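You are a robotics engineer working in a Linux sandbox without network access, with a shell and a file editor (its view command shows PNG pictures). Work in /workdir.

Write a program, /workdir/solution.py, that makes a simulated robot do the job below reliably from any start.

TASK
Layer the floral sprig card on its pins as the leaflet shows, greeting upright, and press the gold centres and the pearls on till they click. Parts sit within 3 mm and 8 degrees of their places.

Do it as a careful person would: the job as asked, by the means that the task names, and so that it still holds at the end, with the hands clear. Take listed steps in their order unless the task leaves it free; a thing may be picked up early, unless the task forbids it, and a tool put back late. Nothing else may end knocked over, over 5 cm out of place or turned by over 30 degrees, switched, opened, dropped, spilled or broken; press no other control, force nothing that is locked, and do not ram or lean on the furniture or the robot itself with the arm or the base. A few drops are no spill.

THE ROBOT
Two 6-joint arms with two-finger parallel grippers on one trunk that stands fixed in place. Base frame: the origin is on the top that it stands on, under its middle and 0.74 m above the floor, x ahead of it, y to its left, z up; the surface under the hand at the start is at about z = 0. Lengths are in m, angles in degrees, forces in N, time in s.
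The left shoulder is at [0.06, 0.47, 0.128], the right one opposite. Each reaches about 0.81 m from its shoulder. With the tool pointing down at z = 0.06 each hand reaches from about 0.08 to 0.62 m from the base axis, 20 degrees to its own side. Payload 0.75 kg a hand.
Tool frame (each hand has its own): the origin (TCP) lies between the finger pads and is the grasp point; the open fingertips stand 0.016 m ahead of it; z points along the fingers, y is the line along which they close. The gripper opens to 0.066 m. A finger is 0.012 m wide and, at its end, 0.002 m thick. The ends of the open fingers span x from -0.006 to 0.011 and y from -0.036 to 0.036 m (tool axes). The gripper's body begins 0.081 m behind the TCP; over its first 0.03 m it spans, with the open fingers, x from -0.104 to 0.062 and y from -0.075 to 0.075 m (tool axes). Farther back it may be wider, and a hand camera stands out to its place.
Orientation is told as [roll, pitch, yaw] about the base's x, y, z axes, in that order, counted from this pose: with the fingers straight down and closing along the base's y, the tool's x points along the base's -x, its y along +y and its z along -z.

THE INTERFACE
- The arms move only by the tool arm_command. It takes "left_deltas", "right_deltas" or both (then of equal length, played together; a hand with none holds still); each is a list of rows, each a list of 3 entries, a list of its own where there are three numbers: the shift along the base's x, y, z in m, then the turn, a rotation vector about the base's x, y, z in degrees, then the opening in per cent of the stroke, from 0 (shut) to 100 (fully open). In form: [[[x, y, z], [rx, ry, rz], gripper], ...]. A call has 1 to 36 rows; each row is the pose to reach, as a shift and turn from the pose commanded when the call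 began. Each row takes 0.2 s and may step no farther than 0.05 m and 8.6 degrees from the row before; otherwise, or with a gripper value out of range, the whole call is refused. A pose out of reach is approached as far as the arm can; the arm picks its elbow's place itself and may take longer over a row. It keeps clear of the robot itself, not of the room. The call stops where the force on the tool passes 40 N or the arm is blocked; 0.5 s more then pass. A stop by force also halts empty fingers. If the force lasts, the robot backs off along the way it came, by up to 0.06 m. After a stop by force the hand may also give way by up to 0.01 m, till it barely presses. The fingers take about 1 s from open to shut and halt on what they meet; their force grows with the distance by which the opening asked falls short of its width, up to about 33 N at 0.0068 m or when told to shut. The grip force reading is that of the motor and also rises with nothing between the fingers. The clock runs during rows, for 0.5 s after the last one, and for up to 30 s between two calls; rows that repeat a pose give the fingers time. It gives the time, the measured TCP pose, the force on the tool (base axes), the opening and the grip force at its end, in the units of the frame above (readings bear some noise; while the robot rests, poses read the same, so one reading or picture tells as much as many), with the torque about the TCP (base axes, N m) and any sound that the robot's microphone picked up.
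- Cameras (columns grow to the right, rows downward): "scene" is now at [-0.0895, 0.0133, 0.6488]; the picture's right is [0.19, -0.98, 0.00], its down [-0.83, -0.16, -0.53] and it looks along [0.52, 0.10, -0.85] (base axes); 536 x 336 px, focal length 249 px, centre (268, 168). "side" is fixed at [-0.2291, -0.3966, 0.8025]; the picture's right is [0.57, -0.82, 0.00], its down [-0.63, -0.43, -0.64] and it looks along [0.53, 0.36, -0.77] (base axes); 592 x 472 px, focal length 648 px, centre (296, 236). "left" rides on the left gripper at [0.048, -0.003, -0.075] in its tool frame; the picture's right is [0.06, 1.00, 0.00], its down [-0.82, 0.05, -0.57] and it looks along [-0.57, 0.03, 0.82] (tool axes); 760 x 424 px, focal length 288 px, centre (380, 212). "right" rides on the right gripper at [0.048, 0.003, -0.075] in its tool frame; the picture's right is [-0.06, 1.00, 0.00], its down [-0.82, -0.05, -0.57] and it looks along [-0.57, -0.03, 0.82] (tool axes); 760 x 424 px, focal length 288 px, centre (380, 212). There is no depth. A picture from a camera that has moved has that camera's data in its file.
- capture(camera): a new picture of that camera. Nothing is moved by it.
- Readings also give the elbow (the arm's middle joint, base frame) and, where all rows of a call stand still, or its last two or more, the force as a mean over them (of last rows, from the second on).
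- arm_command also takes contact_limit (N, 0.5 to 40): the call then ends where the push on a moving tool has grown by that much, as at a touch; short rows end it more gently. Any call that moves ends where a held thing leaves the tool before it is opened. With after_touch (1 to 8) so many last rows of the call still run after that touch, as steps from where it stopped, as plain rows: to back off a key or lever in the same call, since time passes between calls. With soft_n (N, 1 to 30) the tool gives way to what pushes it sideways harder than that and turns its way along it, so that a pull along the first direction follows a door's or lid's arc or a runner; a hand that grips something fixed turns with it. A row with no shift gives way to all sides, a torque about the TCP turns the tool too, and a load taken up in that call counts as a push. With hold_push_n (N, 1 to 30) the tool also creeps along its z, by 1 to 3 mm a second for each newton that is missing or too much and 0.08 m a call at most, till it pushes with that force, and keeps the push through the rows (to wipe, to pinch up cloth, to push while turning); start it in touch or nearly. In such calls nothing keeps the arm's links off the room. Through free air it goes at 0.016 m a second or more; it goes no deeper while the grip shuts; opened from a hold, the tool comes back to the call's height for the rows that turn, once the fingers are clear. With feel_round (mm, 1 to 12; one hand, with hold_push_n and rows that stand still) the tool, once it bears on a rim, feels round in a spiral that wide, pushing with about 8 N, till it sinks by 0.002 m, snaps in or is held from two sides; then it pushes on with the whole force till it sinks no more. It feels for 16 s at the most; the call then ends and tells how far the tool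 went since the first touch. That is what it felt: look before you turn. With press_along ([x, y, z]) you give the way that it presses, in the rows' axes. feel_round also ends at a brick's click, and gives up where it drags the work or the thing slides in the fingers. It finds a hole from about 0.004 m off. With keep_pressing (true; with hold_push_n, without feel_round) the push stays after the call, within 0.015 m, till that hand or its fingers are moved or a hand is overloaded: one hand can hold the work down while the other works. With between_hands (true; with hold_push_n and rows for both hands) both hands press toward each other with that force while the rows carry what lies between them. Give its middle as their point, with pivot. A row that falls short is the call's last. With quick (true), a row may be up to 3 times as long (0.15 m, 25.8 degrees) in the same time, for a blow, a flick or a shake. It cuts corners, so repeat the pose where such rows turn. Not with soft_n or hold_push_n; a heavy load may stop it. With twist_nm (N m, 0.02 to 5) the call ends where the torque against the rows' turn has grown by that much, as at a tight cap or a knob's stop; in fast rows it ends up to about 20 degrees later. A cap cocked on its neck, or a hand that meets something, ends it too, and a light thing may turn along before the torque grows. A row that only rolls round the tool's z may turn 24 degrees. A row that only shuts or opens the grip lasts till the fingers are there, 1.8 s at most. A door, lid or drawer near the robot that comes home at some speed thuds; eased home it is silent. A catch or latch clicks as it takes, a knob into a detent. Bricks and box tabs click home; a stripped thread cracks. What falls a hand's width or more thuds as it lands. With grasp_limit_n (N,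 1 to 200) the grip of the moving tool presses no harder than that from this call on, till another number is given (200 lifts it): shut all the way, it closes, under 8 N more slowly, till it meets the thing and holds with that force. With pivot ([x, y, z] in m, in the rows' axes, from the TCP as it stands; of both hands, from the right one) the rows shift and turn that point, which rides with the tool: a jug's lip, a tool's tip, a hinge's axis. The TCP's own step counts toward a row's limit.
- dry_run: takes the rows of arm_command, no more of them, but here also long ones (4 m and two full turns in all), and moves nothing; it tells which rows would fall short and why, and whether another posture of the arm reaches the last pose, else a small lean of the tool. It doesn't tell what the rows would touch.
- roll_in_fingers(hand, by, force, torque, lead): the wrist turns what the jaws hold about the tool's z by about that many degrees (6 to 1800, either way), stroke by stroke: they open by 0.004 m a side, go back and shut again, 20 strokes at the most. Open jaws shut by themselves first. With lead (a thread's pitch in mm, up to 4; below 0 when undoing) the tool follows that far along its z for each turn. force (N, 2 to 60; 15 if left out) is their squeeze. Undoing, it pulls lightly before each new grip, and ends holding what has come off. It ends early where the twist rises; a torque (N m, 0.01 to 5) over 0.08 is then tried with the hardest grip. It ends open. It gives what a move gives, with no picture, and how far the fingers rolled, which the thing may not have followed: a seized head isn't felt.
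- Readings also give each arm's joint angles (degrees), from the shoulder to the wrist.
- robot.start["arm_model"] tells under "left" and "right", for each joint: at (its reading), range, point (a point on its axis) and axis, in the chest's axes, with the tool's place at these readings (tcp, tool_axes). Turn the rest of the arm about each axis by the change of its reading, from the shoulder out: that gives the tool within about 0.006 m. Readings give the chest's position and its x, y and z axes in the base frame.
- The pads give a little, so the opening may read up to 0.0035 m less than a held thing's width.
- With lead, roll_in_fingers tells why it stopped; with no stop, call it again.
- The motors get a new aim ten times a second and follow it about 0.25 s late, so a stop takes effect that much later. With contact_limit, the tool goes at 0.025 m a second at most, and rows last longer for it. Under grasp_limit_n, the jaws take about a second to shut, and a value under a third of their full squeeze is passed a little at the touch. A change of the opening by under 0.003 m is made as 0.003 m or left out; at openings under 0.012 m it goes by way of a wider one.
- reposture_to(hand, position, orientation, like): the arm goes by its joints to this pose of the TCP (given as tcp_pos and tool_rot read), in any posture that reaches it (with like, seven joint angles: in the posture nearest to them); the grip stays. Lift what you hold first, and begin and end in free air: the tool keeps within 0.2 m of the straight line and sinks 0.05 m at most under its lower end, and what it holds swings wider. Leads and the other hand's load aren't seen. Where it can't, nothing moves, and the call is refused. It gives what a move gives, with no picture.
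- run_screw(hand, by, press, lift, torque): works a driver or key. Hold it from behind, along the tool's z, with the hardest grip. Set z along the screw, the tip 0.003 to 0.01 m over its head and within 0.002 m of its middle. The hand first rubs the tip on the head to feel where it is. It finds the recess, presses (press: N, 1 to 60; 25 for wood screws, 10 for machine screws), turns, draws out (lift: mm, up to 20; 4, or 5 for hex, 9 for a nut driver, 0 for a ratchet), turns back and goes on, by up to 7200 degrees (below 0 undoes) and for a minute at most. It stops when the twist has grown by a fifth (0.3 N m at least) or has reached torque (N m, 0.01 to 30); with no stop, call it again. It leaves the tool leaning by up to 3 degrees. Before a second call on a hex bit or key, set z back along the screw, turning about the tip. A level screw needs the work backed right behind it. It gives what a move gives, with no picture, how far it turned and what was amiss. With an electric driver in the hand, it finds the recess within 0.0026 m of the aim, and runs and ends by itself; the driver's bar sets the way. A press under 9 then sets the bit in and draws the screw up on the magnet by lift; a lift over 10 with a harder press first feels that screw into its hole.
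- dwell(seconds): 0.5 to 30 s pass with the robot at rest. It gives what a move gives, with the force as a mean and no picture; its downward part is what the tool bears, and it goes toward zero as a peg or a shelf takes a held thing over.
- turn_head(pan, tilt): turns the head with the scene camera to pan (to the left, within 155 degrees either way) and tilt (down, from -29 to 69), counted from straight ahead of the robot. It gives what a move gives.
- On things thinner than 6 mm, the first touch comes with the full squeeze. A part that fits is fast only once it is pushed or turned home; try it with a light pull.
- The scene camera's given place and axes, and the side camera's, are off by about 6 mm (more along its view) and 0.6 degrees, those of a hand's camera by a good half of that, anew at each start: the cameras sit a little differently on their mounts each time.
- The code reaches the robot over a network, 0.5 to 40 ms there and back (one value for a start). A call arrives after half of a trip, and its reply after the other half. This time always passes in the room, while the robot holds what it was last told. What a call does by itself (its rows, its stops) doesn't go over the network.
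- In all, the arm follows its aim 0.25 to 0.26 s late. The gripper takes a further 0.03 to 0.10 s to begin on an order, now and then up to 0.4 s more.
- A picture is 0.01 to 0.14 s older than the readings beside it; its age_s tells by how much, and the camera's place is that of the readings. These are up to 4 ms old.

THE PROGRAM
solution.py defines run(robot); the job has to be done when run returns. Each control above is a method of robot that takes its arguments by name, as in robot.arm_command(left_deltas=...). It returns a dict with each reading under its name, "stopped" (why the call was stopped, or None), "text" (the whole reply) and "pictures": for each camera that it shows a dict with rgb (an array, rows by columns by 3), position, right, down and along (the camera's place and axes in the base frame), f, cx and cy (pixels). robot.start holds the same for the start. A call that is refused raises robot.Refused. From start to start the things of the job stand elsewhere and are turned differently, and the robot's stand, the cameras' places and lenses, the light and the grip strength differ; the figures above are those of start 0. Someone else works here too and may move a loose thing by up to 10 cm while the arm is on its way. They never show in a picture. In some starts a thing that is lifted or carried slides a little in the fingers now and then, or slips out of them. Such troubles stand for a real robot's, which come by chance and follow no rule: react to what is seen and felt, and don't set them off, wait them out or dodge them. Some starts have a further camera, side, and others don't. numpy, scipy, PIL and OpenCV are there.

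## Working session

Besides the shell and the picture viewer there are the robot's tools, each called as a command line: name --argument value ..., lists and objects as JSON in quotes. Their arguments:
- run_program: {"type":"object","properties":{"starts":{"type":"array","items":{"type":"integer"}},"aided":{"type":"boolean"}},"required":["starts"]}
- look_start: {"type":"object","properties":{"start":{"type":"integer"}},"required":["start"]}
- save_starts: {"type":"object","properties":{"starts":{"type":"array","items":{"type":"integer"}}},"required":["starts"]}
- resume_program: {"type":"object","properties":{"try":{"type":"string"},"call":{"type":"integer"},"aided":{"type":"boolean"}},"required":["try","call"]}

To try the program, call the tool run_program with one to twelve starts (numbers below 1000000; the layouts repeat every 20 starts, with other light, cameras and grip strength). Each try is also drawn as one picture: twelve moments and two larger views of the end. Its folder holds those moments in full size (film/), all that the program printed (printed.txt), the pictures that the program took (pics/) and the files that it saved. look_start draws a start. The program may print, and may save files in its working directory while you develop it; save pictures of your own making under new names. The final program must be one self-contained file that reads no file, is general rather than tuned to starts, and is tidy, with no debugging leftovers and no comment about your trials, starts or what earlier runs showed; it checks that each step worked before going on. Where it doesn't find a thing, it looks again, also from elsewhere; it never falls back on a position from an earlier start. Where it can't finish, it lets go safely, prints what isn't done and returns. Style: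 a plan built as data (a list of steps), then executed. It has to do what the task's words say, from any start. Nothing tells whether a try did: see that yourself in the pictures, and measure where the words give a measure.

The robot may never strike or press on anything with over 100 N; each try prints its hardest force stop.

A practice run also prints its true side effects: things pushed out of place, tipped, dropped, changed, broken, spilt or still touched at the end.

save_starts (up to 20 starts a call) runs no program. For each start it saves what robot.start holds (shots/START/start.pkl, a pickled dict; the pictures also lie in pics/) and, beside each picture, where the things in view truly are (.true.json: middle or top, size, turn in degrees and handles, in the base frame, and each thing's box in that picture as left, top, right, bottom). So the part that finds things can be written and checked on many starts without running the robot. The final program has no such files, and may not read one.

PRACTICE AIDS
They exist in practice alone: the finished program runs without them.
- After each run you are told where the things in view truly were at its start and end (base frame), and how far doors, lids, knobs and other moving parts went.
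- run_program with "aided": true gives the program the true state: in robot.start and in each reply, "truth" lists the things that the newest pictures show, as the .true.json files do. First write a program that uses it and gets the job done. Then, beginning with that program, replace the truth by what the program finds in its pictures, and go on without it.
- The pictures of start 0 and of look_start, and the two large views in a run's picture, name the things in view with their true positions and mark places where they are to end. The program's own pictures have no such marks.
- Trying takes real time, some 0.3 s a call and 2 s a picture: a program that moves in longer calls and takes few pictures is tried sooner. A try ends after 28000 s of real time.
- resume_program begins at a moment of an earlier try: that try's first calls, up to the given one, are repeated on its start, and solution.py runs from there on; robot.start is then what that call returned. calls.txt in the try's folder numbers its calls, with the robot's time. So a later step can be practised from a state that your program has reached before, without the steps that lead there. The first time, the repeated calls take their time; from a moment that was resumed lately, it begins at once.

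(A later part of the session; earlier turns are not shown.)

run_program --starts '[300,301,302,303,304,305,306,307,308,309,310,313]'

```text
start 300: the program ran to its end; ended at 828 s after 654 calls; force stops 0; side effects: none; picture: runs/061_start300/film.png
truly, at the start (base frame, m): inked panel middle [0.198, 0.22, 0.024], turned -90.0 degrees; sprig stem middle [0.325, 0.223, 0.023], turned -90.0 degrees; leaf pair middle [0.343, -0.305, 0.022], turned -90.0 degrees; large pink blossom middle [0.255, -0.227, 0.026], turned -90.0 degrees; small pink blossom middle [0.167, -0.156, 0.025], turned -90.0 degrees; leaf pair middle [0.255, -0.305, 0.022], turned -90.0 degrees; large orange blossom middle [0.167, -0.227, 0.026], turned -90.0 degrees; small orange blossom middle [0.343, -0.156, 0.025], turned -90.0 degrees; leaf pair middle [0.167, -0.305, 0.022], turned -90.0 degrees; large yellow blossom middle [0.343, -0.227, 0.026], turned -90.0 degrees; small yellow blossom middle [0.255, -0.156, 0.025], turned -90.0 degrees; greeting banner middle [0.366, -0.01, 0.025], turned -90.0 degrees; gold flower centre middle [0.355, -0.097, 0.016], turned 70.0 degrees; gold flower centre middle [0.387, -0.114, 0.016], turned -179.0 degrees; gold flower centre middle [0.31, -0.01, 0.016], turned -90.0 degrees; white pearl middle [0.38, 0.124, 0.015], turned 123.0 degrees
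truly, at the end (base frame, m): inked panel middle [0.207, -0.01, 0.015], turned -90.0 degrees; sprig stem middle [0.208, -0.009, 0.018], turned -90.0 degrees; leaf pair middle [0.212, 0.033, 0.02], turned -162.0 degrees; large pink blossom middle [0.212, 0.032, 0.026], turned -89.0 degrees; small pink blossom middle [0.211, 0.032, 0.029], turned -124.0 degrees; leaf pair middle [0.228, -0.013, 0.02], turned 173.0 degrees; large orange blossom middle [0.229, -0.013, 0.026], turned 0.0 degrees; small orange blossom middle [0.227, -0.013, 0.029], turned -109.0 degrees; leaf pair middle [0.215, -0.056, 0.02], turned -25.0 degrees; large yellow blossom middle [0.215, -0.057, 0.026], turned -54.0 degrees; small yellow blossom middle [0.215, -0.057, 0.029], turned -90.0 degrees; greeting banner middle [0.165, -0.011, 0.019], turned -90.0 degrees; gold flower centre middle [0.228, -0.012, 0.036], turned 77.0 degrees; gold flower centre middle [0.212, 0.033, 0.036], turned 101.0 degrees; gold flower centre middle [0.215, -0.056, 0.036], turned -107.0 degrees; white pearl middle [0.165, 0.031, 0.027], turned 145.0 degrees
large orange (orange pin): the right arm was stopped: stopped in row 1
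calls 654 pics 160 real 1481 cpu 41

start 301: the program ran to its end; ended at 868 s after 699 calls; force stops 0; side effects: none; picture: runs/061_start301/film.png
truly, at the start (base frame, m): inked panel middle [0.198, 0.22, 0.024], turned -90.0 degrees; sprig stem middle [0.325, 0.223, 0.023], turned -90.0 degrees; leaf pair middle [0.343, -0.305, 0.022], turned -90.0 degrees; large pink blossom middle [0.255, -0.227, 0.026], turned -90.0 degrees; small pink blossom middle [0.167, -0.156, 0.025], turned -90.0 degrees; leaf pair middle [0.255, -0.305, 0.022], turned -90.0 degrees; large orange blossom middle [0.167, -0.227, 0.026], turned -90.0 degrees; small orange blossom middle [0.343, -0.156, 0.025], turned -90.0 degrees; leaf pair middle [0.167, -0.305, 0.022], turned -90.0 degrees; large yellow blossom middle [0.343, -0.227, 0.026], turned -90.0 degrees; small yellow blossom middle [0.255, -0.156, 0.025], turned -90.0 degrees; greeting banner middle [0.366, -0.01, 0.025], turned -90.0 degrees; gold flower centre middle [0.385, 0.162, 0.016], turned 162.0 degrees; gold flower centre middle [0.31, 0.04, 0.016], turned -90.0 degrees; gold flower centre middle [0.31, -0.01, 0.016], turned -90.0 degrees; white pearl middle [0.31, -0.06, 0.015], turned -90.0 degrees
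truly, at the end (base frame, m): inked panel middle [0.207, -0.011, 0.015], turned -90.0 degrees; sprig stem middle [0.208, -0.009, 0.018], turned -90.0 degrees; large pink blossom middle [0.212, 0.031, 0.026], turned -90.0 degrees; small pink blossom middle [0.211, 0.032, 0.029], turned -129.0 degrees; leaf pair middle [0.228, -0.012, 0.02], turned 173.0 degrees; large orange blossom middle [0.228, -0.013, 0.026], turned -72.0 degrees; small orange blossom middle [0.229, -0.013, 0.029], turned -35.0 degrees; leaf pair middle [0.215, -0.057, 0.02], turned -25.0 degrees; large yellow blossom middle [0.216, -0.057, 0.026], turned -55.0 degrees; small yellow blossom middle [0.215, -0.057, 0.029], turned -91.0 degrees; greeting banner middle [0.165, -0.011, 0.019], turned -90.0 degrees; gold flower centre middle [0.212, 0.033, 0.036], turned -157.0 degrees; gold flower centre middle [0.215, -0.056, 0.036], turned -126.0 degrees; gold flower centre middle [0.228, -0.013, 0.036], turned -28.0 degrees; white pearl middle [0.165, -0.051, 0.027], turned -68.0 degrees; white pearl middle [0.165, 0.031, 0.027], turned -129.0 degrees
calls 699 pics 169 real 1574 cpu 41

start 302: the program ran to its end; ended at 1045 s after 812 calls; force stops 0; side effects: none; picture: runs/061_start302/film.png
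truly, at the start (base frame, m): inked panel middle [0.248, 0.27, 0.024], turned -90.0 degrees; sprig stem middle [0.375, 0.273, 0.023], turned -90.0 degrees; leaf pair middle [0.393, -0.255, 0.022], turned -90.0 degrees; large pink blossom middle [0.305, -0.177, 0.026], turned -90.0 degrees; small pink blossom middle [0.217, -0.106, 0.025], turned -90.0 degrees; leaf pair middle [0.305, -0.255, 0.022], turned -90.0 degrees; large orange blossom middle [0.217, -0.177, 0.026], turned -90.0 degrees; small orange blossom middle [0.393, -0.106, 0.025], turned -90.0 degrees; leaf pair middle [0.217, -0.255, 0.022], turned -90.0 degrees; large yellow blossom middle [0.393, -0.177, 0.026], turned -90.0 degrees; small yellow blossom middle [0.305, -0.106, 0.025], turned -90.0 degrees; greeting banner middle [0.416, 0.04, 0.025], turned -90.0 degrees; gold flower centre middle [0.428, 0.217, 0.016], turned 35.0 degrees; gold flower centre middle [0.428, 0.182, 0.016], turned -104.0 degrees; gold flower centre middle [0.36, 0.04, 0.016], turned -90.0 degrees; white pearl middle [0.435, -0.185, 0.015], turned 33.0 degrees
truly, at the end (base frame, m): inked panel middle [0.257, 0.041, 0.015], turned -90.0 degrees; sprig stem middle [0.258, 0.041, 0.018], turned -90.0 degrees; leaf pair middle [0.262, 0.083, 0.02], turned 19.0 degrees; large pink blossom middle [0.264, 0.083, 0.026], turned -16.0 degrees; small pink blossom middle [0.262, 0.082, 0.029], turned -125.0 degrees; leaf pair middle [0.278, 0.038, 0.02], turned -6.0 degrees; large orange blossom middle [0.278, 0.037, 0.026], turned -72.0 degrees; small orange blossom middle [0.279, 0.039, 0.029], turned 36.0 degrees; leaf pair middle [0.265, -0.006, 0.02], turned 155.0 degrees; large yellow blossom middle [0.266,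 -0.006, 0.026], turned -55.0 degrees; small yellow blossom middle [0.265, -0.006, 0.029], turned -90.0 degrees; greeting banner middle [0.215, 0.041, 0.019], turned -90.0 degrees; gold flower centre middle [0.279, 0.039, 0.036], turned -4.0 degrees; gold flower centre middle [0.263, 0.084, 0.036], turned -81.0 degrees; white pearl middle [0.216, 0.0, 0.027], turned -33.0 degrees; white pearl middle [0.216, 0.082, 0.027], turned -165.0 degrees
large pink (pink pin): it is not in the fingers
small orange (orange pin): it sits askew
pearl (right pin): it is not where it was
calls 812 pics 189 real 1773 cpu 63

start 303: the program ran to its end; ended at 847 s after 660 calls; force stops 0; side effects: none; picture: runs/061_start303/film.png
truly, at the start (base frame, m): inked panel middle [0.198, 0.22, 0.024], turned -90.0 degrees; sprig stem middle [0.325, 0.223, 0.023], turned -90.0 degrees; leaf pair middle [0.343, -0.305, 0.022], turned -90.0 degrees; large pink blossom middle [0.255, -0.227, 0.026], turned -90.0 degrees; small pink blossom middle [0.167, -0.156, 0.025], turned -90.0 degrees; leaf pair middle [0.255, -0.305, 0.022], turned -90.0 degrees; large orange blossom middle [0.167, -0.227, 0.026], turned -90.0 degrees; small orange blossom middle [0.343, -0.156, 0.025], turned -90.0 degrees; leaf pair middle [0.167, -0.305, 0.022], turned -90.0 degrees; large yellow blossom middle [0.343, -0.227, 0.026], turned -90.0 degrees; small yellow blossom middle [0.255, -0.156, 0.025], turned -90.0 degrees; greeting banner middle [0.366, -0.01, 0.025], turned -90.0 degrees; gold flower centre middle [0.31, 0.09, 0.016], turned -90.0 degrees; gold flower centre middle [0.367, 0.114, 0.016], turned 158.0 degrees; gold flower centre middle [0.364, -0.09, 0.016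], turned 161.0 degrees; white pearl middle [0.384, -0.061, 0.015], turned 115.0 degrees
truly, at the end (base frame, m): inked panel middle [0.207, -0.01, 0.015], turned -90.0 degrees; sprig stem middle [0.208, -0.009, 0.018], turned -90.0 degrees; leaf pair middle [0.212, 0.032, 0.02], turned -161.0 degrees; large pink blossom middle [0.212, 0.032, 0.026], turned -90.0 degrees; small pink blossom middle [0.212, 0.032, 0.029], turned -126.0 degrees; leaf pair middle [0.228, -0.012, 0.02], turned 172.0 degrees; large orange blossom middle [0.229, -0.013, 0.026], turned -71.0 degrees; small orange blossom middle [0.228, -0.013, 0.029], turned -108.0 degrees; leaf pair middle [0.215, -0.056, 0.02], turned -25.0 degrees; large yellow blossom middle [0.216, -0.057, 0.026], turned -55.0 degrees; small yellow blossom middle [0.216, -0.057, 0.029], turned -90.0 degrees; greeting banner middle [0.165, -0.011, 0.019], turned -90.0 degrees; gold flower centre middle [0.215, -0.056, 0.036], turned -126.0 degrees; gold flower centre middle [0.212, 0.033, 0.036], turned 101.0 degrees; gold flower centre middle [0.228, -0.012, 0.036], turned 146.0 degrees; white pearl middle [0.165, -0.051, 0.027], turned 10.0 degrees
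calls 660 pics 160 real 1486 cpu 47

start 304: the program ran to its end; ended at 917 s after 725 calls; force stops 0; side effects: none; picture: runs/061_start304/film.png
truly, at the start (base frame, m): inked panel middle [0.248, 0.27, 0.024], turned -90.0 degrees; sprig stem middle [0.375, 0.273, 0.023], turned -90.0 degrees; leaf pair middle [0.393, -0.255, 0.022], turned -90.0 degrees; large pink blossom middle [0.305, -0.177, 0.026], turned -90.0 degrees; small pink blossom middle [0.217, -0.106, 0.025], turned -90.0 degrees; leaf pair middle [0.305, -0.255, 0.022], turned -90.0 degrees; large orange blossom middle [0.217, -0.177, 0.026], turned -90.0 degrees; small orange blossom middle [0.393, -0.106, 0.025], turned -90.0 degrees; leaf pair middle [0.217, -0.255, 0.022], turned -90.0 degrees; large yellow blossom middle [0.393, -0.177, 0.026], turned -90.0 degrees; small yellow blossom middle [0.305, -0.106, 0.025], turned -90.0 degrees; greeting banner middle [0.416, 0.04, 0.025], turned -90.0 degrees; gold flower centre middle [0.423, 0.183, 0.016], turned 65.0 degrees; gold flower centre middle [0.438, -0.103, 0.016], turned 100.0 degrees; gold flower centre middle [0.412, 0.15, 0.016], turned -116.0 degrees; white pearl middle [0.357, 0.007, 0.015], turned -170.0 degrees
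truly, at the end (base frame, m): inked panel middle [0.258, 0.041, 0.015], turned -90.0 degrees; sprig stem middle [0.258, 0.041, 0.018], turned -90.0 degrees; leaf pair middle [0.263, 0.084, 0.02], turned 19.0 degrees; large pink blossom middle [0.262, 0.083, 0.026], turned -88.0 degrees; small pink blossom middle [0.262, 0.083, 0.029], turned -124.0 degrees; leaf pair middle [0.278, 0.038, 0.02], turned -8.0 degrees; large orange blossom middle [0.278, 0.037, 0.026], turned -71.0 degrees; small orange blossom middle [0.278, 0.038, 0.029], turned -108.0 degrees; leaf pair middle [0.265, -0.005, 0.02], turned 155.0 degrees; large yellow blossom middle [0.266, -0.007, 0.026], turned -56.0 degrees; small yellow blossom middle [0.265, -0.006, 0.029], turned -90.0 degrees; greeting banner middle [0.215, 0.041, 0.019], turned -90.0 degrees; gold flower centre middle [0.278, 0.038, 0.036], turned -23.0 degrees; gold flower centre middle [0.262, 0.083, 0.036], turned 102.0 degrees; gold flower centre middle [0.265, -0.006, 0.036], turned -154.0 degrees; white pearl middle [0.215, -0.001, 0.027], turned 176.0 degrees
panel: it missed its pin
centre (orange pin): it is not where it was
calls 725 pics 177 real 1654 cpu 57

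start 305: the program ran to its end; ended at 888 s after 672 calls; force stops 0; side effects: none; picture: runs/061_start305/film.png
truly, at the start (base frame, m): inked panel middle [0.298, 0.22, 0.024], turned -90.0 degrees; sprig stem middle [0.425, 0.223, 0.023], turned -90.0 degrees; leaf pair middle [0.443, -0.305, 0.022], turned -90.0 degrees; large pink blossom middle [0.355, -0.227, 0.026], turned -90.0 degrees; small pink blossom middle [0.267, -0.156, 0.025], turned -90.0 degrees; leaf pair middle [0.355, -0.305, 0.022], turned -90.0 degrees; large orange blossom middle [0.267, -0.227, 0.026], turned -90.0 degrees; small orange blossom middle [0.443, -0.156, 0.025], turned -90.0 degrees; leaf pair middle [0.267, -0.305, 0.022], turned -90.0 degrees; large yellow blossom middle [0.443, -0.227, 0.026], turned -90.0 degrees; small yellow blossom middle [0.355, -0.156, 0.025], turned -90.0 degrees; greeting banner middle [0.466, -0.01, 0.025], turned -90.0 degrees; gold flower centre middle [0.476, 0.102, 0.016], turned 167.0 degrees; gold flower centre middle [0.41, 0.04, 0.016], turned -90.0 degrees; gold flower centre middle [0.41, -0.01, 0.016], turned -90.0 degrees; white pearl middle [0.471, -0.108, 0.015], turned 172.0 degrees
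truly, at the end (base frame, m): inked panel middle [0.307, -0.01, 0.015], turned -90.0 degrees; sprig stem middle [0.308, -0.01, 0.018], turned -90.0 degrees; leaf pair middle [0.312, 0.032, 0.02], turned -162.0 degrees; large pink blossom middle [0.312, 0.031, 0.026], turned -91.0 degrees; small pink blossom middle [0.313, 0.031, 0.029], turned -55.0 degrees; leaf pair middle [0.328, -0.013, 0.02], turned 172.0 degrees; large orange blossom middle [0.328, -0.012, 0.026], turned 144.0 degrees; small orange blossom middle [0.328, -0.013, 0.029], turned -107.0 degrees; leaf pair middle [0.315, -0.057, 0.02], turned 154.0 degrees; large yellow blossom middle [0.316, -0.057, 0.026], turned -55.0 degrees; small yellow blossom middle [0.315, -0.057, 0.029], turned -89.0 degrees; greeting banner middle [0.265, -0.01, 0.019], turned -90.0 degrees; gold flower centre middle [0.312, 0.033, 0.036], turned -109.0 degrees; gold flower centre middle [0.315, -0.056, 0.036], turned -128.0 degrees; gold flower centre middle [0.328, -0.012, 0.036], turned -29.0 degrees; white pearl middle [0.265, 0.031, 0.027], turned 174.0 degrees
calls 672 pics 161 real 1557 cpu 49

start 306: the program ran to its end; ended at 874 s after 683 calls; force stops 0; side effects: none; picture: runs/061_start306/film.png
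truly, at the start (base frame, m): inked panel middle [0.198, 0.22, 0.024], turned -90.0 degrees; sprig stem middle [0.325, 0.223, 0.023], turned -90.0 degrees; leaf pair middle [0.343, -0.305, 0.022], turned -90.0 degrees; large pink blossom middle [0.255, -0.227, 0.026], turned -90.0 degrees; small pink blossom middle [0.167, -0.156, 0.025], turned -90.0 degrees; leaf pair middle [0.255, -0.305, 0.022], turned -90.0 degrees; large orange blossom middle [0.167, -0.227, 0.026], turned -90.0 degrees; small orange blossom middle [0.343, -0.156, 0.025], turned -90.0 degrees; leaf pair middle [0.167, -0.305, 0.022], turned -90.0 degrees; large yellow blossom middle [0.343, -0.227, 0.026], turned -90.0 degrees; small yellow blossom middle [0.255, -0.156, 0.025], turned -90.0 degrees; greeting banner middle [0.366, -0.01, 0.025], turned -90.0 degrees; gold flower centre middle [0.31, 0.09, 0.016], turned -90.0 degrees; gold flower centre middle [0.351, -0.101, 0.016], turned 83.0 degrees; gold flower centre middle [0.385, 0.18, 0.016], turned -133.0 degrees; white pearl middle [0.366, 0.06, 0.015], turned 29.0 degrees
truly, at the end (base frame, m): inked panel middle [0.208, -0.01, 0.015], turned -90.0 degrees; sprig stem middle [0.208, -0.01, 0.018], turned -90.0 degrees; leaf pair middle [0.212, 0.032, 0.02], turned -162.0 degrees; large pink blossom middle [0.212, 0.031, 0.026], turned -90.0 degrees; small pink blossom middle [0.213, 0.031, 0.029], turned -53.0 degrees; leaf pair middle [0.228, -0.013, 0.02], turned 173.0 degrees; large orange blossom middle [0.228, -0.013, 0.026], turned -72.0 degrees; small orange blossom middle [0.228, -0.013, 0.029], turned -106.0 degrees; leaf pair middle [0.215, -0.057, 0.02], turned -26.0 degrees; large yellow blossom middle [0.216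, -0.057, 0.026], turned -56.0 degrees; small yellow blossom middle [0.215, -0.057, 0.029], turned -90.0 degrees; greeting banner middle [0.165, -0.011, 0.019], turned -90.0 degrees; gold flower centre middle [0.215, -0.056, 0.036], turned -127.0 degrees; gold flower centre middle [0.228, -0.012, 0.036], turned 126.0 degrees; gold flower centre middle [0.212, 0.033, 0.036], turned -90.0 degrees; white pearl middle [0.165, -0.051, 0.027], turned 106.0 degrees
pearl (left pin): it is not where it was
calls 683 pics 163 real 1518 cpu 49

start 307: the program ran to its end; ended at 996 s after 743 calls; force stops 1, the hardest at 44 N; side effects: none; picture: runs/061_start307/film.png
truly, at the start (base frame, m): inked panel middle [0.248, 0.27, 0.024], turned -90.0 degrees; sprig stem middle [0.375, 0.273, 0.023], turned -90.0 degrees; leaf pair middle [0.393, -0.255, 0.022], turned -90.0 degrees; large pink blossom middle [0.305, -0.177, 0.026], turned -90.0 degrees; small pink blossom middle [0.217, -0.106, 0.025], turned -90.0 degrees; leaf pair middle [0.305, -0.255, 0.022], turned -90.0 degrees; large orange blossom middle [0.217, -0.177, 0.026], turned -90.0 degrees; small orange blossom middle [0.393, -0.106, 0.025], turned -90.0 degrees; leaf pair middle [0.217, -0.255, 0.022], turned -90.0 degrees; large yellow blossom middle [0.393, -0.177, 0.026], turned -90.0 degrees; small yellow blossom middle [0.305, -0.106, 0.025], turned -90.0 degrees; greeting banner middle [0.416, 0.04, 0.025], turned -90.0 degrees; gold flower centre middle [0.426, 0.154, 0.016], turned -171.0 degrees; gold flower centre middle [0.376, 0.005, 0.016], turned 119.0 degrees; gold flower centre middle [0.398, -0.04, 0.016], turned -2.0 degrees; white pearl middle [0.428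, -0.089, 0.015], turned 160.0 degrees
truly, at the end (base frame, m): inked panel middle [0.257, 0.039, 0.015], turned -90.0 degrees; sprig stem middle [0.258, 0.04, 0.018], turned -90.0 degrees; leaf pair middle [0.262, 0.082, 0.02], turned 18.0 degrees; large pink blossom middle [0.262, 0.081, 0.026], turned -90.0 degrees; small pink blossom middle [0.262, 0.083, 0.029], turned 90.0 degrees; leaf pair middle [0.278, 0.037, 0.02], turned -7.0 degrees; large orange blossom middle [0.278, 0.036, 0.026], turned -72.0 degrees; small orange blossom middle [0.279, 0.037, 0.029], turned -36.0 degrees; leaf pair middle [0.265, -0.007, 0.02], turned 155.0 degrees; large yellow blossom middle [0.264, -0.008, 0.026], turned -126.0 degrees; small yellow blossom middle [0.265, -0.007, 0.029], turned -90.0 degrees; greeting banner middle [0.215, 0.04, 0.019], turned -90.0 degrees; gold flower centre middle [0.262, 0.082, 0.036], turned 138.0 degrees; gold flower centre middle [0.265, -0.007, 0.036], turned 90.0 degrees; gold flower centre middle [0.278, 0.037, 0.036], turned 64.0 degrees; white pearl middle [0.215, 0.08, 0.027], turned -177.0 degrees
large yellow (yellow pin): the right arm was stopped: stopped in row 1
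pearl (right pin): it is not where it was
pearl (right pin): it is not where it was
pearl (right pin): the right arm was stopped: stopped in row 6 (right 
pearl (right pin): it is not where it was
calls 743 pics 187 real 1677 cpu 89

start 308: the program ran to its end; ended at 822 s after 643 calls; force stops 0; side effects: none; picture: runs/061_start308/film.png
truly, at the start (base frame, m): inked panel middle [0.148, 0.22, 0.024], turned -90.0 degrees; sprig stem middle [0.275, 0.223, 0.023], turned -90.0 degrees; leaf pair middle [0.293, -0.305, 0.022], turned -90.0 degrees; large pink blossom middle [0.205, -0.227, 0.026], turned -90.0 degrees; small pink blossom middle [0.117, -0.156, 0.025], turned -90.0 degrees; leaf pair middle [0.205, -0.305, 0.022], turned -90.0 degrees; large orange blossom middle [0.117, -0.227, 0.026], turned -90.0 degrees; small orange blossom middle [0.293, -0.156, 0.025], turned -90.0 degrees; leaf pair middle [0.117, -0.305, 0.022], turned -90.0 degrees; large yellow blossom middle [0.293, -0.227, 0.026], turned -90.0 degrees; small yellow blossom middle [0.205, -0.156, 0.025], turned -90.0 degrees; greeting banner middle [0.316, -0.01, 0.025], turned -90.0 degrees; gold flower centre middle [0.26, 0.09, 0.016], turned -90.0 degrees; gold flower centre middle [0.314, 0.077, 0.016], turned -137.0 degrees; gold flower centre middle [0.326, -0.098, 0.016], turned 10.0 degrees; white pearl middle [0.334, -0.05, 0.015], turned 33.0 degrees
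truly, at the end (base frame, m): inked panel middle [0.157, -0.01, 0.015], turned -90.0 degrees; sprig stem middle [0.158, -0.01, 0.018], turned -90.0 degrees; leaf pair middle [0.162, 0.032, 0.02], turned -162.0 degrees; large pink blossom middle [0.163, 0.031, 0.026], turned -90.0 degrees; small pink blossom middle [0.163, 0.032, 0.029], turned -53.0 degrees; leaf pair middle [0.178, -0.013, 0.02], turned 172.0 degrees; large orange blossom middle [0.179, -0.013, 0.026], turned -72.0 degrees; small orange blossom middle [0.179, -0.013, 0.029], turned -35.0 degrees; leaf pair middle [0.165, -0.056, 0.02], turned -26.0 degrees; large yellow blossom middle [0.166, -0.057, 0.026], turned -55.0 degrees; small yellow blossom middle [0.166, -0.057, 0.029], turned -89.0 degrees; greeting banner middle [0.116, -0.011, 0.019], turned -89.0 degrees; gold flower centre middle [0.165, -0.056, 0.036], turned -7.0 degrees; gold flower centre middle [0.178, -0.012, 0.036], turned -128.0 degrees; gold flower centre middle [0.162, 0.033, 0.036], turned 32.0 degrees; white pearl middle [0.115, -0.051, 0.027], turned -8.0 degrees
centre (yellow pin): it is not where it was
calls 643 pics 162 real 1513 cpu 50

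start 309: the program ran to its end; ended at 888 s after 684 calls; force stops 0; side effects: none; picture: runs/061_start309/film.png
truly, at the start (base frame, m): inked panel middle [0.148, 0.22, 0.024], turned -90.0 degrees; sprig stem middle [0.275, 0.223, 0.023], turned -90.0 degrees; leaf pair middle [0.293, -0.305, 0.022], turned -90.0 degrees; large pink blossom middle [0.205, -0.227, 0.026], turned -90.0 degrees; small pink blossom middle [0.117, -0.156, 0.025], turned -90.0 degrees; leaf pair middle [0.205, -0.305, 0.022], turned -90.0 degrees; large orange blossom middle [0.117, -0.227, 0.026], turned -90.0 degrees; small orange blossom middle [0.293, -0.156, 0.025], turned -90.0 degrees; leaf pair middle [0.117, -0.305, 0.022], turned -90.0 degrees; large yellow blossom middle [0.293, -0.227, 0.026], turned -90.0 degrees; small yellow blossom middle [0.205, -0.156, 0.025], turned -90.0 degrees; greeting banner middle [0.316, -0.01, 0.025], turned -90.0 degrees; gold flower centre middle [0.318, -0.093, 0.016], turned 10.0 degrees; gold flower centre middle [0.26, 0.04, 0.016], turned -90.0 degrees; gold flower centre middle [0.326, 0.094, 0.016], turned -4.0 degrees; white pearl middle [0.26, -0.06, 0.015], turned -90.0 degrees
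truly, at the end (base frame, m): inked panel middle [0.157, -0.01, 0.015], turned -90.0 degrees; sprig stem middle [0.158, -0.01, 0.018], turned -90.0 degrees; leaf pair middle [0.162, 0.033, 0.02], turned -161.0 degrees; large pink blossom middle [0.162, 0.031, 0.026], turned -89.0 degrees; small pink blossom middle [0.162, 0.032, 0.029], turned -125.0 degrees; leaf pair middle [0.178, -0.013, 0.02], turned 173.0 degrees; large orange blossom middle [0.179, -0.013, 0.026], turned -72.0 degrees; small orange blossom middle [0.179, -0.013, 0.029], turned -35.0 degrees; leaf pair middle [0.165, -0.057, 0.02], turned -25.0 degrees; large yellow blossom middle [0.166, -0.058, 0.026], turned -55.0 degrees; small yellow blossom middle [0.166, -0.057, 0.029], turned -90.0 degrees; greeting banner middle [0.116, -0.011, 0.019], turned -90.0 degrees; gold flower centre middle [0.178, -0.013, 0.036], turned 15.0 degrees; gold flower centre middle [0.165, -0.057, 0.036], turned -107.0 degrees; gold flower centre middle [0.162, 0.032, 0.036], turned 20.0 degrees; white pearl middle [0.115, -0.052, 0.027], turned -168.0 degrees
pearl (left pin): it is not where it was
calls 684 pics 166 real 1577 cpu 47

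start 310: the program ran to its end; ended at 868 s after 673 calls; force stops 0; side effects: none; picture: runs/061_start310/film.png
truly, at the start (base frame, m): inked panel middle [0.248, 0.22, 0.024], turned -90.0 degrees; sprig stem middle [0.375, 0.223, 0.023], turned -90.0 degrees; leaf pair middle [0.393, -0.305, 0.022], turned -90.0 degrees; large pink blossom middle [0.305, -0.227, 0.026], turned -90.0 degrees; small pink blossom middle [0.217, -0.156, 0.025], turned -90.0 degrees; leaf pair middle [0.305, -0.305, 0.022], turned -90.0 degrees; large orange blossom middle [0.217, -0.227, 0.026], turned -90.0 degrees; small orange blossom middle [0.393, -0.156, 0.025], turned -90.0 degrees; leaf pair middle [0.217, -0.305, 0.022], turned -90.0 degrees; large yellow blossom middle [0.393, -0.227, 0.026], turned -90.0 degrees; small yellow blossom middle [0.305, -0.156, 0.025], turned -90.0 degrees; greeting banner middle [0.416, -0.01, 0.025], turned -90.0 degrees; gold flower centre middle [0.392, -0.11, 0.016], turned 36.0 degrees; gold flower centre middle [0.36, 0.04, 0.016], turned -90.0 degrees; gold flower centre middle [0.353, -0.048, 0.016], turned 127.0 degrees; white pearl middle [0.411, 0.084, 0.015], turned 68.0 degrees
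truly, at the end (base frame, m): inked panel middle [0.257, -0.01, 0.015], turned -90.0 degrees; sprig stem middle [0.258, -0.009, 0.018], turned -90.0 degrees; leaf pair middle [0.262, 0.032, 0.02], turned -163.0 degrees; large pink blossom middle [0.264, 0.032, 0.026], turned -19.0 degrees; small pink blossom middle [0.261, 0.033, 0.029], turned 163.0 degrees; leaf pair middle [0.279, -0.012, 0.02], turned 173.0 degrees; large orange blossom middle [0.279, -0.013, 0.026], turned -72.0 degrees; small orange blossom middle [0.278, -0.013, 0.029], turned -107.0 degrees; leaf pair middle [0.265, -0.056, 0.02], turned 155.0 degrees; large yellow blossom middle [0.266, -0.057, 0.026], turned -54.0 degrees; small yellow blossom middle [0.266, -0.057, 0.029], turned -88.0 degrees; greeting banner middle [0.215, -0.011, 0.019], turned -90.0 degrees; gold flower centre middle [0.262, 0.033, 0.036], turned 77.0 degrees; gold flower centre middle [0.278, -0.012, 0.036], turned -148.0 degrees; gold flower centre middle [0.265, -0.056, 0.036], turned 131.0 degrees; white pearl middle [0.215, 0.031, 0.027], turned 51.0 degrees
calls 673 pics 164 real 1546 cpu 42

start 313: the program ran to its end; ended at 838 s after 678 calls; force stops 0; side effects: none; picture: runs/061_start313/film.png
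truly, at the start (base frame, m): inked panel middle [0.198, 0.22, 0.024], turned -90.0 degrees; sprig stem middle [0.325, 0.223, 0.023], turned -90.0 degrees; leaf pair middle [0.343, -0.305, 0.022], turned -90.0 degrees; large pink blossom middle [0.255, -0.227, 0.026], turned -90.0 degrees; small pink blossom middle [0.167, -0.156, 0.025], turned -90.0 degrees; leaf pair middle [0.255, -0.305, 0.022], turned -90.0 degrees; large orange blossom middle [0.167, -0.227, 0.026], turned -90.0 degrees; small orange blossom middle [0.343, -0.156, 0.025], turned -90.0 degrees; leaf pair middle [0.167, -0.305, 0.022], turned -90.0 degrees; large yellow blossom middle [0.343, -0.227, 0.026], turned -90.0 degrees; small yellow blossom middle [0.255, -0.156, 0.025], turned -90.0 degrees; greeting banner middle [0.366, -0.01, 0.025], turned -90.0 degrees; gold flower centre middle [0.31, 0.09, 0.016], turned -90.0 degrees; gold flower centre middle [0.367, -0.088, 0.016], turned 81.0 degrees; gold flower centre middle [0.31, -0.01, 0.016], turned -90.0 degrees; white pearl middle [0.386, -0.18, 0.015], turned 102.0 degrees
truly, at the end (base frame, m): inked panel middle [0.207, -0.01, 0.015], turned -90.0 degrees; sprig stem middle [0.208, -0.01, 0.018], turned -90.0 degrees; leaf pair middle [0.212, 0.033, 0.02], turned -162.0 degrees; large pink blossom middle [0.212, 0.031, 0.026], turned -89.0 degrees; small pink blossom middle [0.211, 0.031, 0.029], turned -126.0 degrees; leaf pair middle [0.228, -0.013, 0.02], turned 172.0 degrees; large orange blossom middle [0.229, -0.013, 0.026], turned -72.0 degrees; small orange blossom middle [0.228, -0.013, 0.029], turned -111.0 degrees; leaf pair middle [0.215, -0.056, 0.02], turned -25.0 degrees; large yellow blossom middle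 [0.216, -0.058, 0.026], turned -54.0 degrees; small yellow blossom middle [0.215, -0.058, 0.029], turned -90.0 degrees; greeting banner middle [0.165, -0.011, 0.019], turned -90.0 degrees; gold flower centre middle [0.215, -0.057, 0.036], turned -129.0 degrees; gold flower centre middle [0.212, 0.032, 0.036], turned 13.0 degrees; gold flower centre middle [0.228, -0.013, 0.036], turned -126.0 degrees; white pearl middle [0.165, -0.052, 0.027], turned 57.0 degrees
calls 678 pics 165 real 1483 cpu 44
```

```bash
cd /workdir; ls runs/061_start300/film | tail -5; grep -n -B14 -A22 'pearl (right pin): it is not where' runs/061_start307/log.txt | cut -c1-210 | head -110
```

```text
07_370s.png
08_513s.png
09_666s.png
10_740s.png
11_828s.png
425-  settle True xy [0.  0.6 0.7 0.7] z [ 6.   5.5  3.4 -1.4] rot [-0.1 -0.4  0. ] F [-20.   6.  -2.]
426-  look 160 call 647 l at [-40. -41.  45.] innov [-0.49  0.39 -0.12] hits 673 / 892
427-  settle True xy [0.9 0.6 0.8 0.5] z [-7.8  1.7  1.6 -0.2] rot [ 0.7 -1.3  0.2] F [-1. -1. -6.]
428-   call 653 ['heard: snap']
429-  push 8 [-41.08 -42.12  33.34] [-0.7 -0.1  0.7] [-0.38  0.81 14.1 ] True
430-  push 0 [-41.2  -42.35  33.34] [-0.1  0.1 -0. ] [-2.73 -1.54 -2.3 ] True
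431-  settle True xy [0.  1.7 0.7] z [ 6.   3.  -1.6] rot [-0.1  0.9  0. ] F [ 8.  4. -4.]
432-PLACED pearl 2 [0.3 0.1 1.2] -2.8 truth []
433-pearl (left pin): done
434-CHECKPOINT 657 step 16 clock 851.2
435- grasp pearl 1 left at [ -9.1 158.6   9. ] yaw -146 lean 6 width 11.8
436-   examine pearl 1 False 0 0 moved [0. 0. 0.] to [ -9.1 158.6   9. ] [-0.  -0.  -5.7]
437-  look 161 call 659 l at [ -9. 160.  45.] innov [-0.41 -0.35 -0.46] hits 90 / 102
438-   examine pearl 1 False 0 0 moved [0. 0. 0.] to [ -9.1 158.6   9. ] [-0.  -0.  -5.7]
439:pearl (right pin): it is not where it was
440-  TROUBLE truth []
441-CHECKPOINT 659 step 16 clock 856.3
442-  settle True xy [0.  0.2 1.3] z [ 6.   3.6 -1. ] rot [-0.3  0.5  0. ] F [16. 12. -3.]
443-CHECKPOINT 662 step 16 clock 859.4
444-  look 162 call 665 l at [-43. 166.  79.] innov [ 0.19 -0.24  0.27] hits 343 / 406
445-  look 163 call 667 l at [ 29. 154.  89.] innov [ 6.45  3.63 13.79] hits 476 / 664
446-   locate pearl 1 [ -9. 159.] False truth [] cpu 6
447-  look 164 call 669 l at [ -7. 133. 128.] innov [ 0.37 -1.69 -1.91] hits 80 / 84
448-  look 165 call 673 r at [189. 156.  78.] innov [-0.41 -0.1   0.27] hits 108 / 120
449-  look 166 call 675 r at [145. 200.  79.] innov [ 0.45  0.3  -0.37] hits 25 / 25
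450-   locate pearl 1 [164. 180.] True [161.9 174.1  17.5] up [0.32 0.95 0.  ] yaw 71 (1.0, 0.1) truth [] cpu 5
451- grasp pearl 1 right at [161.9 174.1  17.5] yaw -109 lean 60 width 11.8
452-  look 167 call 677 r at [138. 163.  74.] innov [-0.44 -0.36  1.26] hits 102 / 125
453-   examine pearl 1 True 64 84 moved [-0.3  0.1 -0. ] to [161.6 174.5  17.5] [-1.  90.  64.9]
454-  look 168 call 680 r at [125. 158.  57.] innov [ 0.07  0.02 -0.1 ] hits 31 / 32
455:pearl (right pin): it is not where it was
456-  TROUBLE truth []
457-CHECKPOINT 680 step 16 clock 898.2
458-CHECKPOINT 680 step 16 clock 898.2
459- grasp pearl 1 right at [161.6 174.5  17.5] yaw -114 lean 60 width 11.8
460-  look 169 call 683 r at [136. 154.  63.] innov [ 0.01 -0.    0.34] hits 101 / 122
461-   examine pearl 1 True 67 84 moved [-0.1  0.  -0. ] to [161.4 174.4  17.5] [-1.  90.  63.2]
462-   call 685 ['stopped in row 6 (right hand): the force on the tool passed its limit at 44 N (the readings are from after the stop); the commanded pose is now the measured one']
463-pearl (right pin): the right arm was stopped: stopped in row 6 (right hand): the force on the tool passed its limit at 44 N (the readings are from after the stop); the commanded pose is now the measured one
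464-  TROUBLE truth []
465-CHECKPOINT 685 step 16 clock 904.2
466-CHECKPOINT 685 step 16 clock 904.2
467- grasp pearl 1 right at [161.4 174.4  17.5] yaw 72 lean 48 width 11.8
468-  look 170 call 689 r at [171. 183.  55.] innov [ 6.96  7.54 10.33] hits 599 / 1538
469-   examine pearl 1 False 0 0 moved [0. 0. 0.] to [161.6 175.1  17.5] [-1.  90.  63.5]
470:pearl (right pin): it is not where it was
471-  TROUBLE truth []
472-CHECKPOINT 689 step 16 clock 917.6
473-CHECKPOINT 689 step 16 clock 917.6
474-  look 171 call 692 r at [196. 165.  76.] innov [-0.12 -0.09 -0.02] hits 79 / 79
475-  look 172 call 694 r at [131. 182.  76.] innov [-1.41 -0.34 -0.09] hits 195 / 231
476-   locate pearl 1 [162. 175.] True [162.4 179.7   8.9] up [-0.  0.  1.] yaw -1 (0.1, 0.1) truth [] cpu 3
477- grasp pearl 1 right at [162.4 179.7   8.9] yaw 99 lean 0 width 11.8
478-  look 173 call 696 r at [161. 179.  43.] innov [-1.73 -0.91 -0.76] hits 169 / 216
479-   examine pearl 1 True 68 68 moved [-0.  0.  0.] to [162.1 179.7   8.9] [-0.   0.  -0.4]
480-  look 174 call 699 r at [163. 180.  16.] innov [0.25 0.43 0.07] hits 75 / 116
481-  settle True xy [1.  0.5] z [-4.5  0. ] rot [0.4 0.  0.1] F [-2.  3.  5.]
482-  squeezed (20, 5.300000000000001) opening 11.0 pinch 18.7
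483-  settle True xy [0.  0.9 0.7] z [ 8.   4.3 -0.1] rot [-0.  -0.3 -0.1] F [-12.  12.  -3.]
484-  look 175 call 706 r at [166. 180.  39.] innov [ 0.05 -0.06 -0.06] hits 76 / 106 grip [-0.19 -0.07  2.82] is [165.88 180.21  36.53] [ 0.  -0.1 -0.3] 31 35
485-  look 176 call 708 r at [ 40. -42.  39.] innov [-0.43 -0.23 -0.12] hits 536 / 642 grip [-0.09 -0.11  2.78] is [ 40.19 -41.62  36.37] [   0.2    0.6 -120. ] 23 34
486-  settle True xy [0.1 1.8 0.5] z [-4.4  0.3  0.7] rot [-0.2  1.2  0.3] F [-8.  3.  1.]
487-  look 177 call 711 r at [ 40. -41.  34.] innov [-0.02 -0.06 -0.2 ] hits 520 / 624 grip [-0.01 -0.13  2.76] is [ 39.79 -41.33  31.13] [   0.6    0.8 -120.3] 20 34
488-  settle True xy [0.5 0.8 0.9 1.5 0.3] z [0.  0.2 0.1 0.5 0.6] rot [-0.2  1.5  0.1] F [ 2. -2. -2.]
489-  look 178 call 717 r at [ 41. -42.  27.] innov [0.07 0.13 0.24] hits 509 / 592 grip [ 0.03 -0.14  2.57] is [ 41.46 -41.86  24.48] [   2.     1.5 -120. ] 30 35
490-  look 179 call 719 r at [ 41. -42.  27.] innov [-0.03 -0.07  0.01] hits 501 / 591 grip [ 0.2  -0.14  2.34] is [ 41.59 -41.88  24.71] [   2.5    2.  -120. ] 30 35
491-  look 180 call 721 r at [ 41. -42.  27.] innov [0.05 0.02 0.03] hits 516 / 592 grip [ 0.37 -0.15  2.04] is [ 41.71 -41.92  25.05] [   2.8    2.4 -119.9] 30 35
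492-  look 181 call 723 r at [ 41. -42.  27.] innov [-0.07  0.03  0.09] hits 512 / 592 grip [ 0.57 -0.14  1.72] is [ 41.81 -41.96  25.37] [   3.     2.7 -119.9] 30 34
```

```bash
cd /workdir; grep -n -B22 -A28 'small orange (orange pin): it sits askew' runs/061_start302/log.txt | cut -c1-200; grep -n -B12 -A12 'large pink (pink pin): it is not in' runs/061_start302/log.txt | cut -c1-200;
```

```text
258- grasp small orange right at [144.8 135.   21. ] yaw -18 lean 6 width 27.2
259-  look 99 call 401 r at [145. 137.  59.] innov [ 0.12 -0.33  0.03] hits 276 / 285
260-   examine small orange True 62 65 moved [-0.  0.  0.] to [144.6 135.2  21. ] [ 0.  0. -0.]
261-  look 100 call 404 r at [146. 135.  28.] innov [ 0.01  0.16 -0.17] hits 152 / 167
262-  settle False xy [1.1 2.3] z [-4.1  1.3] rot [0.5 0.5 0. ] F [-1.  1.  3.]
263-  settle False xy [2.3 0.1] z [ 1.3 -3.4] rot [-0.1 -0.2 -0. ] F [-2.  1. -4.]
264-  settle False xy [0.1 0.4] z [-3.4  1.2] rot [0.2 0.  0. ] F [ 5. -5.  1.]
265-  settle True xy [0.4 0.6] z [ 1.2 -0.7] rot [0.3 0.1 0. ] F [-6.  8. -5.]
266-  squeezed (6, -38.86554043277683) opening 25.5 pinch 4.3
267-  settle True xy [0.  0.4 0.7] z [8.  2.9 1.5] rot [-0.3 -0.3 -0. ] F [-7.  6. -5.]
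268-  look 101 call 415 r at [145. 134.  52.] innov [-0.24  0.07  0.12] hits 194 / 202 grip [-0.72  0.71  4.59] is [144.93 133.51  46.99] [ 1.   1.5 -0.2] 67 72
269-  look 102 call 417 r at [-0. 23. 49.] innov [-1.24  0.07 -0.11] hits 485 / 587 grip [-0.72  0.69  4.74] is [ 0.34 22.7  44.43] [ -0.   -0.3 125.6] 55 72
270-  settle True xy [1.6 0.1 2.3 0.8 0.4 0.1] z [-4.4  1.9  2.2  1.1  1.5 -0.9] rot [0.3 0.6 0.4] F [-8.  3. -4.]
271-  look 103 call 423 r at [ 0. 22. 46.] innov [-0.41  0.3   0.09] hits 492 / 582 grip [-0.79  0.69  4.87] is [ 0.92 21.62 40.89] [  0.1   0.1 125.7] 61 73
272-  settle False xy [0.4 0.5 0.9 1.3 0.5 2.1 1.9] z [-0.9 -0.7 -1.3 -1.4 -0.   1.5 -1.8] rot [0.3 0.2 0.2] F [-18.   8.  -1.]
273-  look 104 call 430 r at [-1. 21. 47.] innov [ 0.55 -0.11  0.02] hits 501 / 581 grip [-0.81  0.68  4.92] is [-0.12 21.06 41.79] [  0.2  -0.1 125.7] 62 72
274-  settle True xy [1.4 0.4 0.1] z [-1.8 -0.2 -0.2] rot [0.2 0.6 0.2] F [-7.  3.  0.]
275-  look 105 call 434 r at [ 1. 20. 39.] innov [-0.21  0.08  0.64] hits 475 / 566 grip [-1.12  0.66  5.21] is [ 1.71 20.25 33.36] [  0.    2.  125.8] 51 73
276-  look 106 call 436 r at [ 2. 20. 36.] innov [ 0.14 -0.11 -0.73] hits 475 / 562 grip [-1.41  0.66  5.41] is [ 2.63 19.69 30.43] [  0.7   3.5 125.9] 50 73
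277-  settle True xy [0. 2.] z [6.  2.1] rot [-0.2 -0.7 -0.1] F [-20.   8.  -1.]
278-   examine small orange True 55 65 moved [-0.1 -0.3 -0.3] to [ 1.9 20.7 25.3] [  0.1  -0.  120.4]
279-  look 107 call 441 r at [-0. 19. 67.] innov [-0.    0.22  0.06] hits 746 / 862
280:small orange (orange pin): it sits askew
281-  TROUBLE truth []
282-CHECKPOINT 441 step 9 clock 567.2
283-CHECKPOINT 441 step 9 clock 567.2
284- grasp small orange left at [ 1.9 20.7 25.3] yaw -150 lean 0 width 27.2
285-  look 108 call 447 l at [ 1. 19. 65.] innov [-0.36  0.23  0.01] hits 704 / 827
286-   examine small orange True 51 65 moved [ 0.1 -0.1  0. ] to [ 2.1 20.5 25.2] [ -0.3   1.1 119.9]
287-  look 109 call 450 l at [ 0. 22. 34.] innov [-0.2   0.26  0.24] hits 497 / 589
288-  settle True xy [1.4 0.8] z [-3.6  0.6] rot [ 0.6 -0.  -0.4] F [-4. -2.  0.]
289-  squeezed (6, -38.86554043277684) opening 25.5 pinch 4.3
290-  settle True xy [0.  0.6 0.4 0.3] z [14.2  9.8  5.5  0.7] rot [-0.3  0.9  0. ] F [11.  5. -2.]
291-  look 110 call 458 l at [-2. 25. 63.] innov [ 0.33  0.19 -0.1 ] hits 504 / 607 grip [-1.12 -0.83  4.13] is [-0.1  24.3  58.51] [ -1.6   2.  120.5] 58 69
292-  look 111 call 460 l at [-0. 23. 48.] innov [ 0.15 -0.33 -0.02] hits 488 / 549 grip [-1.28 -0.89  4.36] is [ 1.42 22.57 43.49] [  0.5   0.5 125.6] 60 70
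293-  settle False xy [1.8 0.7 1.  0.2 1.1 1.4 0.8] z [-3.5  1.5  0.9  2.   0.6  0.2 -0.1] rot [ 1.4 -0.6  0.3] F [ 3.  1. -2.]
294-  look 112 call 467 l at [ 1. 22. 45.] innov [ 0.07 -0.    0.04] hits 471 / 542 grip [-1.31 -0.93  4.53] is [ 2.14 21.52 39.99] [  0.5   1.3 125.5] 58 71
295-  settle True xy [0.7 0.9 0.7 0.3] z [ 0.  -0.3 -0.4 -0.7] rot [ 1.7 -0.1  0.4] F [ 2.  1. -2.]
296-  look 113 call 472 l at [-0. 21. 37.] innov [-0.03  0.2   0.55] hits 462 / 535 grip [-1.59 -0.97  4.82] is [ 1.63 21.24 32.22] [ -0.2   1.6 125.9] 45 73
297-  look 114 call 474 l at [-0. 21. 35.] innov [-0.18 -0.11 -0.63] hits 466 / 532 grip [-1.74 -0.97  4.5 ] is [ 1.52 20.9  30.03] [ -2.2   0.7 126.2] 49 71
298-  settle True xy [0.  0.2 1.1] z [6.  4.5 0.5] rot [-0.3  0.5 -0.1] F [ 6.  2. -5.]
299-   examine small orange True 54 65 moved [-0.3 -0.3 -0.4] to [ 1.7 20.7 25.2] [ -0.4  -0.2 125.7]
300-  look 115 call 480 l at [ 2. 22. 68.] innov [ 0.03 -0.01  0.19] hits 739 / 830
301-PLACED small orange [-0.3 -0.3 -0.4] -0.3 truth []
302-small orange (orange pin): done
303-CHECKPOINT 480 step 10 clock 618.4
304- grasp small yellow right at [144.5  47.3  21. ] yaw -18 lean 0 width 23.9
305-  look 116 call 483 r at [146.  49.  59.] innov [-0.04  0.36 -0.32] hits 681 / 820
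306-   examine small yellow True 65 65 moved [ 0.1 -0.   0. ] to [144.8  47.2  21. ] [-0.   0.  -0.2]
307-  look 117 call 486 r at [146.  46.  29.] innov [0.19 0.07 0.  ] hits 286 / 340
308-  settle False xy [2.2 1.5] z [-5.   1.9] rot [ 0.2  0.4 -0.2] F [ 8. -6.  1.]
137-PLACED leaves 1 [ 0.2 -0.3  0.3] 0.2 truth []
138-leaves (yellow pin): done
139-CHECKPOINT 206 step 5 clock 281.9
140- grasp large pink right at [215.6  47.   21. ] yaw -18 lean 18 width 43.5
141-  look 53 call 208 r at [216.  49.  59.] innov [-0.36  0.42  0.08] hits 820 / 1045
142-   examine large pink True 121 125 moved [ 0.  0. -0.] to [215.6  47.1  21. ] [ 0.  0. -0.]
143-  look 54 call 211 r at [217.  49.  30.] innov [ 0.03  0.19 -0.01] hits 641 / 882
144-  settle True xy [0.9 0.5] z [-5.4  0.9] rot [0.6 0.4 0.1] F [-1.  0.  4.]
145-   call 214 ['stopped in row 1 (right hand): the held thing left the tool; the commanded pose is now the measured one']
146-  squeezed (12, 38.495289073197924) opening 38.9 pinch 1.4
147-  settle True xy [0.  0.5] z [8.  1.6] rot [-0.3 -0.3 -0.1] F [-3.  2. -6.]
148-  look 55 call 219 r at [217.  49.  52.] innov [0.22 0.14 0.25] hits 489 / 719 grip [-0.54  1.43  3.3 ] is [214.81  47.79  49.32] [0.4 0.4 0.1] 16 119
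149:large pink (pink pin): it is not in the fingers
150-  TROUBLE truth []
151-CHECKPOINT 219 step 5 clock 302.2
152-  look 56 call 220 r at [217.  49.  52.] innov [0.01 0.02 0.08] hits 489 / 718 grip [-0.54  1.43  3.3 ] is [214.81  47.81  49.4 ] [0.4 0.3 0.1] 13 117
153-CHECKPOINT 220 step 5 clock 302.2
154-   examine small yellow True 57 65 moved [-0.3 -0.   0. ] to [144.7  46.9  21. ] [ 0.   0.  -0.1]
155-  look 57 call 223 r at [247.  29.  91.] innov [-0.6  -0.09 -0.41] hits 728 / 847
156-  look 58 call 225 r at [189.  62.  90.] innov [-0.42  0.18 -0.28] hits 670 / 704
157-   locate large pink [215.  48.] True [216.1  47.   21. ] up [-0. -0.  1.] yaw 8 (1.0, 0.1) truth [] cpu 3
158- grasp large pink right at [216.1  47.   21. ] yaw -82 lean 18 width 43.5
159-  look 59 call 227 r at [218.  49.  61.] innov [0.88 0.81 1.04] hits 338 / 378
160-   examine large pink True 120 125 moved [-0.  0. -0.] to [216.   47.3  20.7] [0.1 0.  7.6]
161-  look 60 call 230 r at [218.  46.  28.] innov [-0.21 -0.43 -0.25] hits 249 / 301
```

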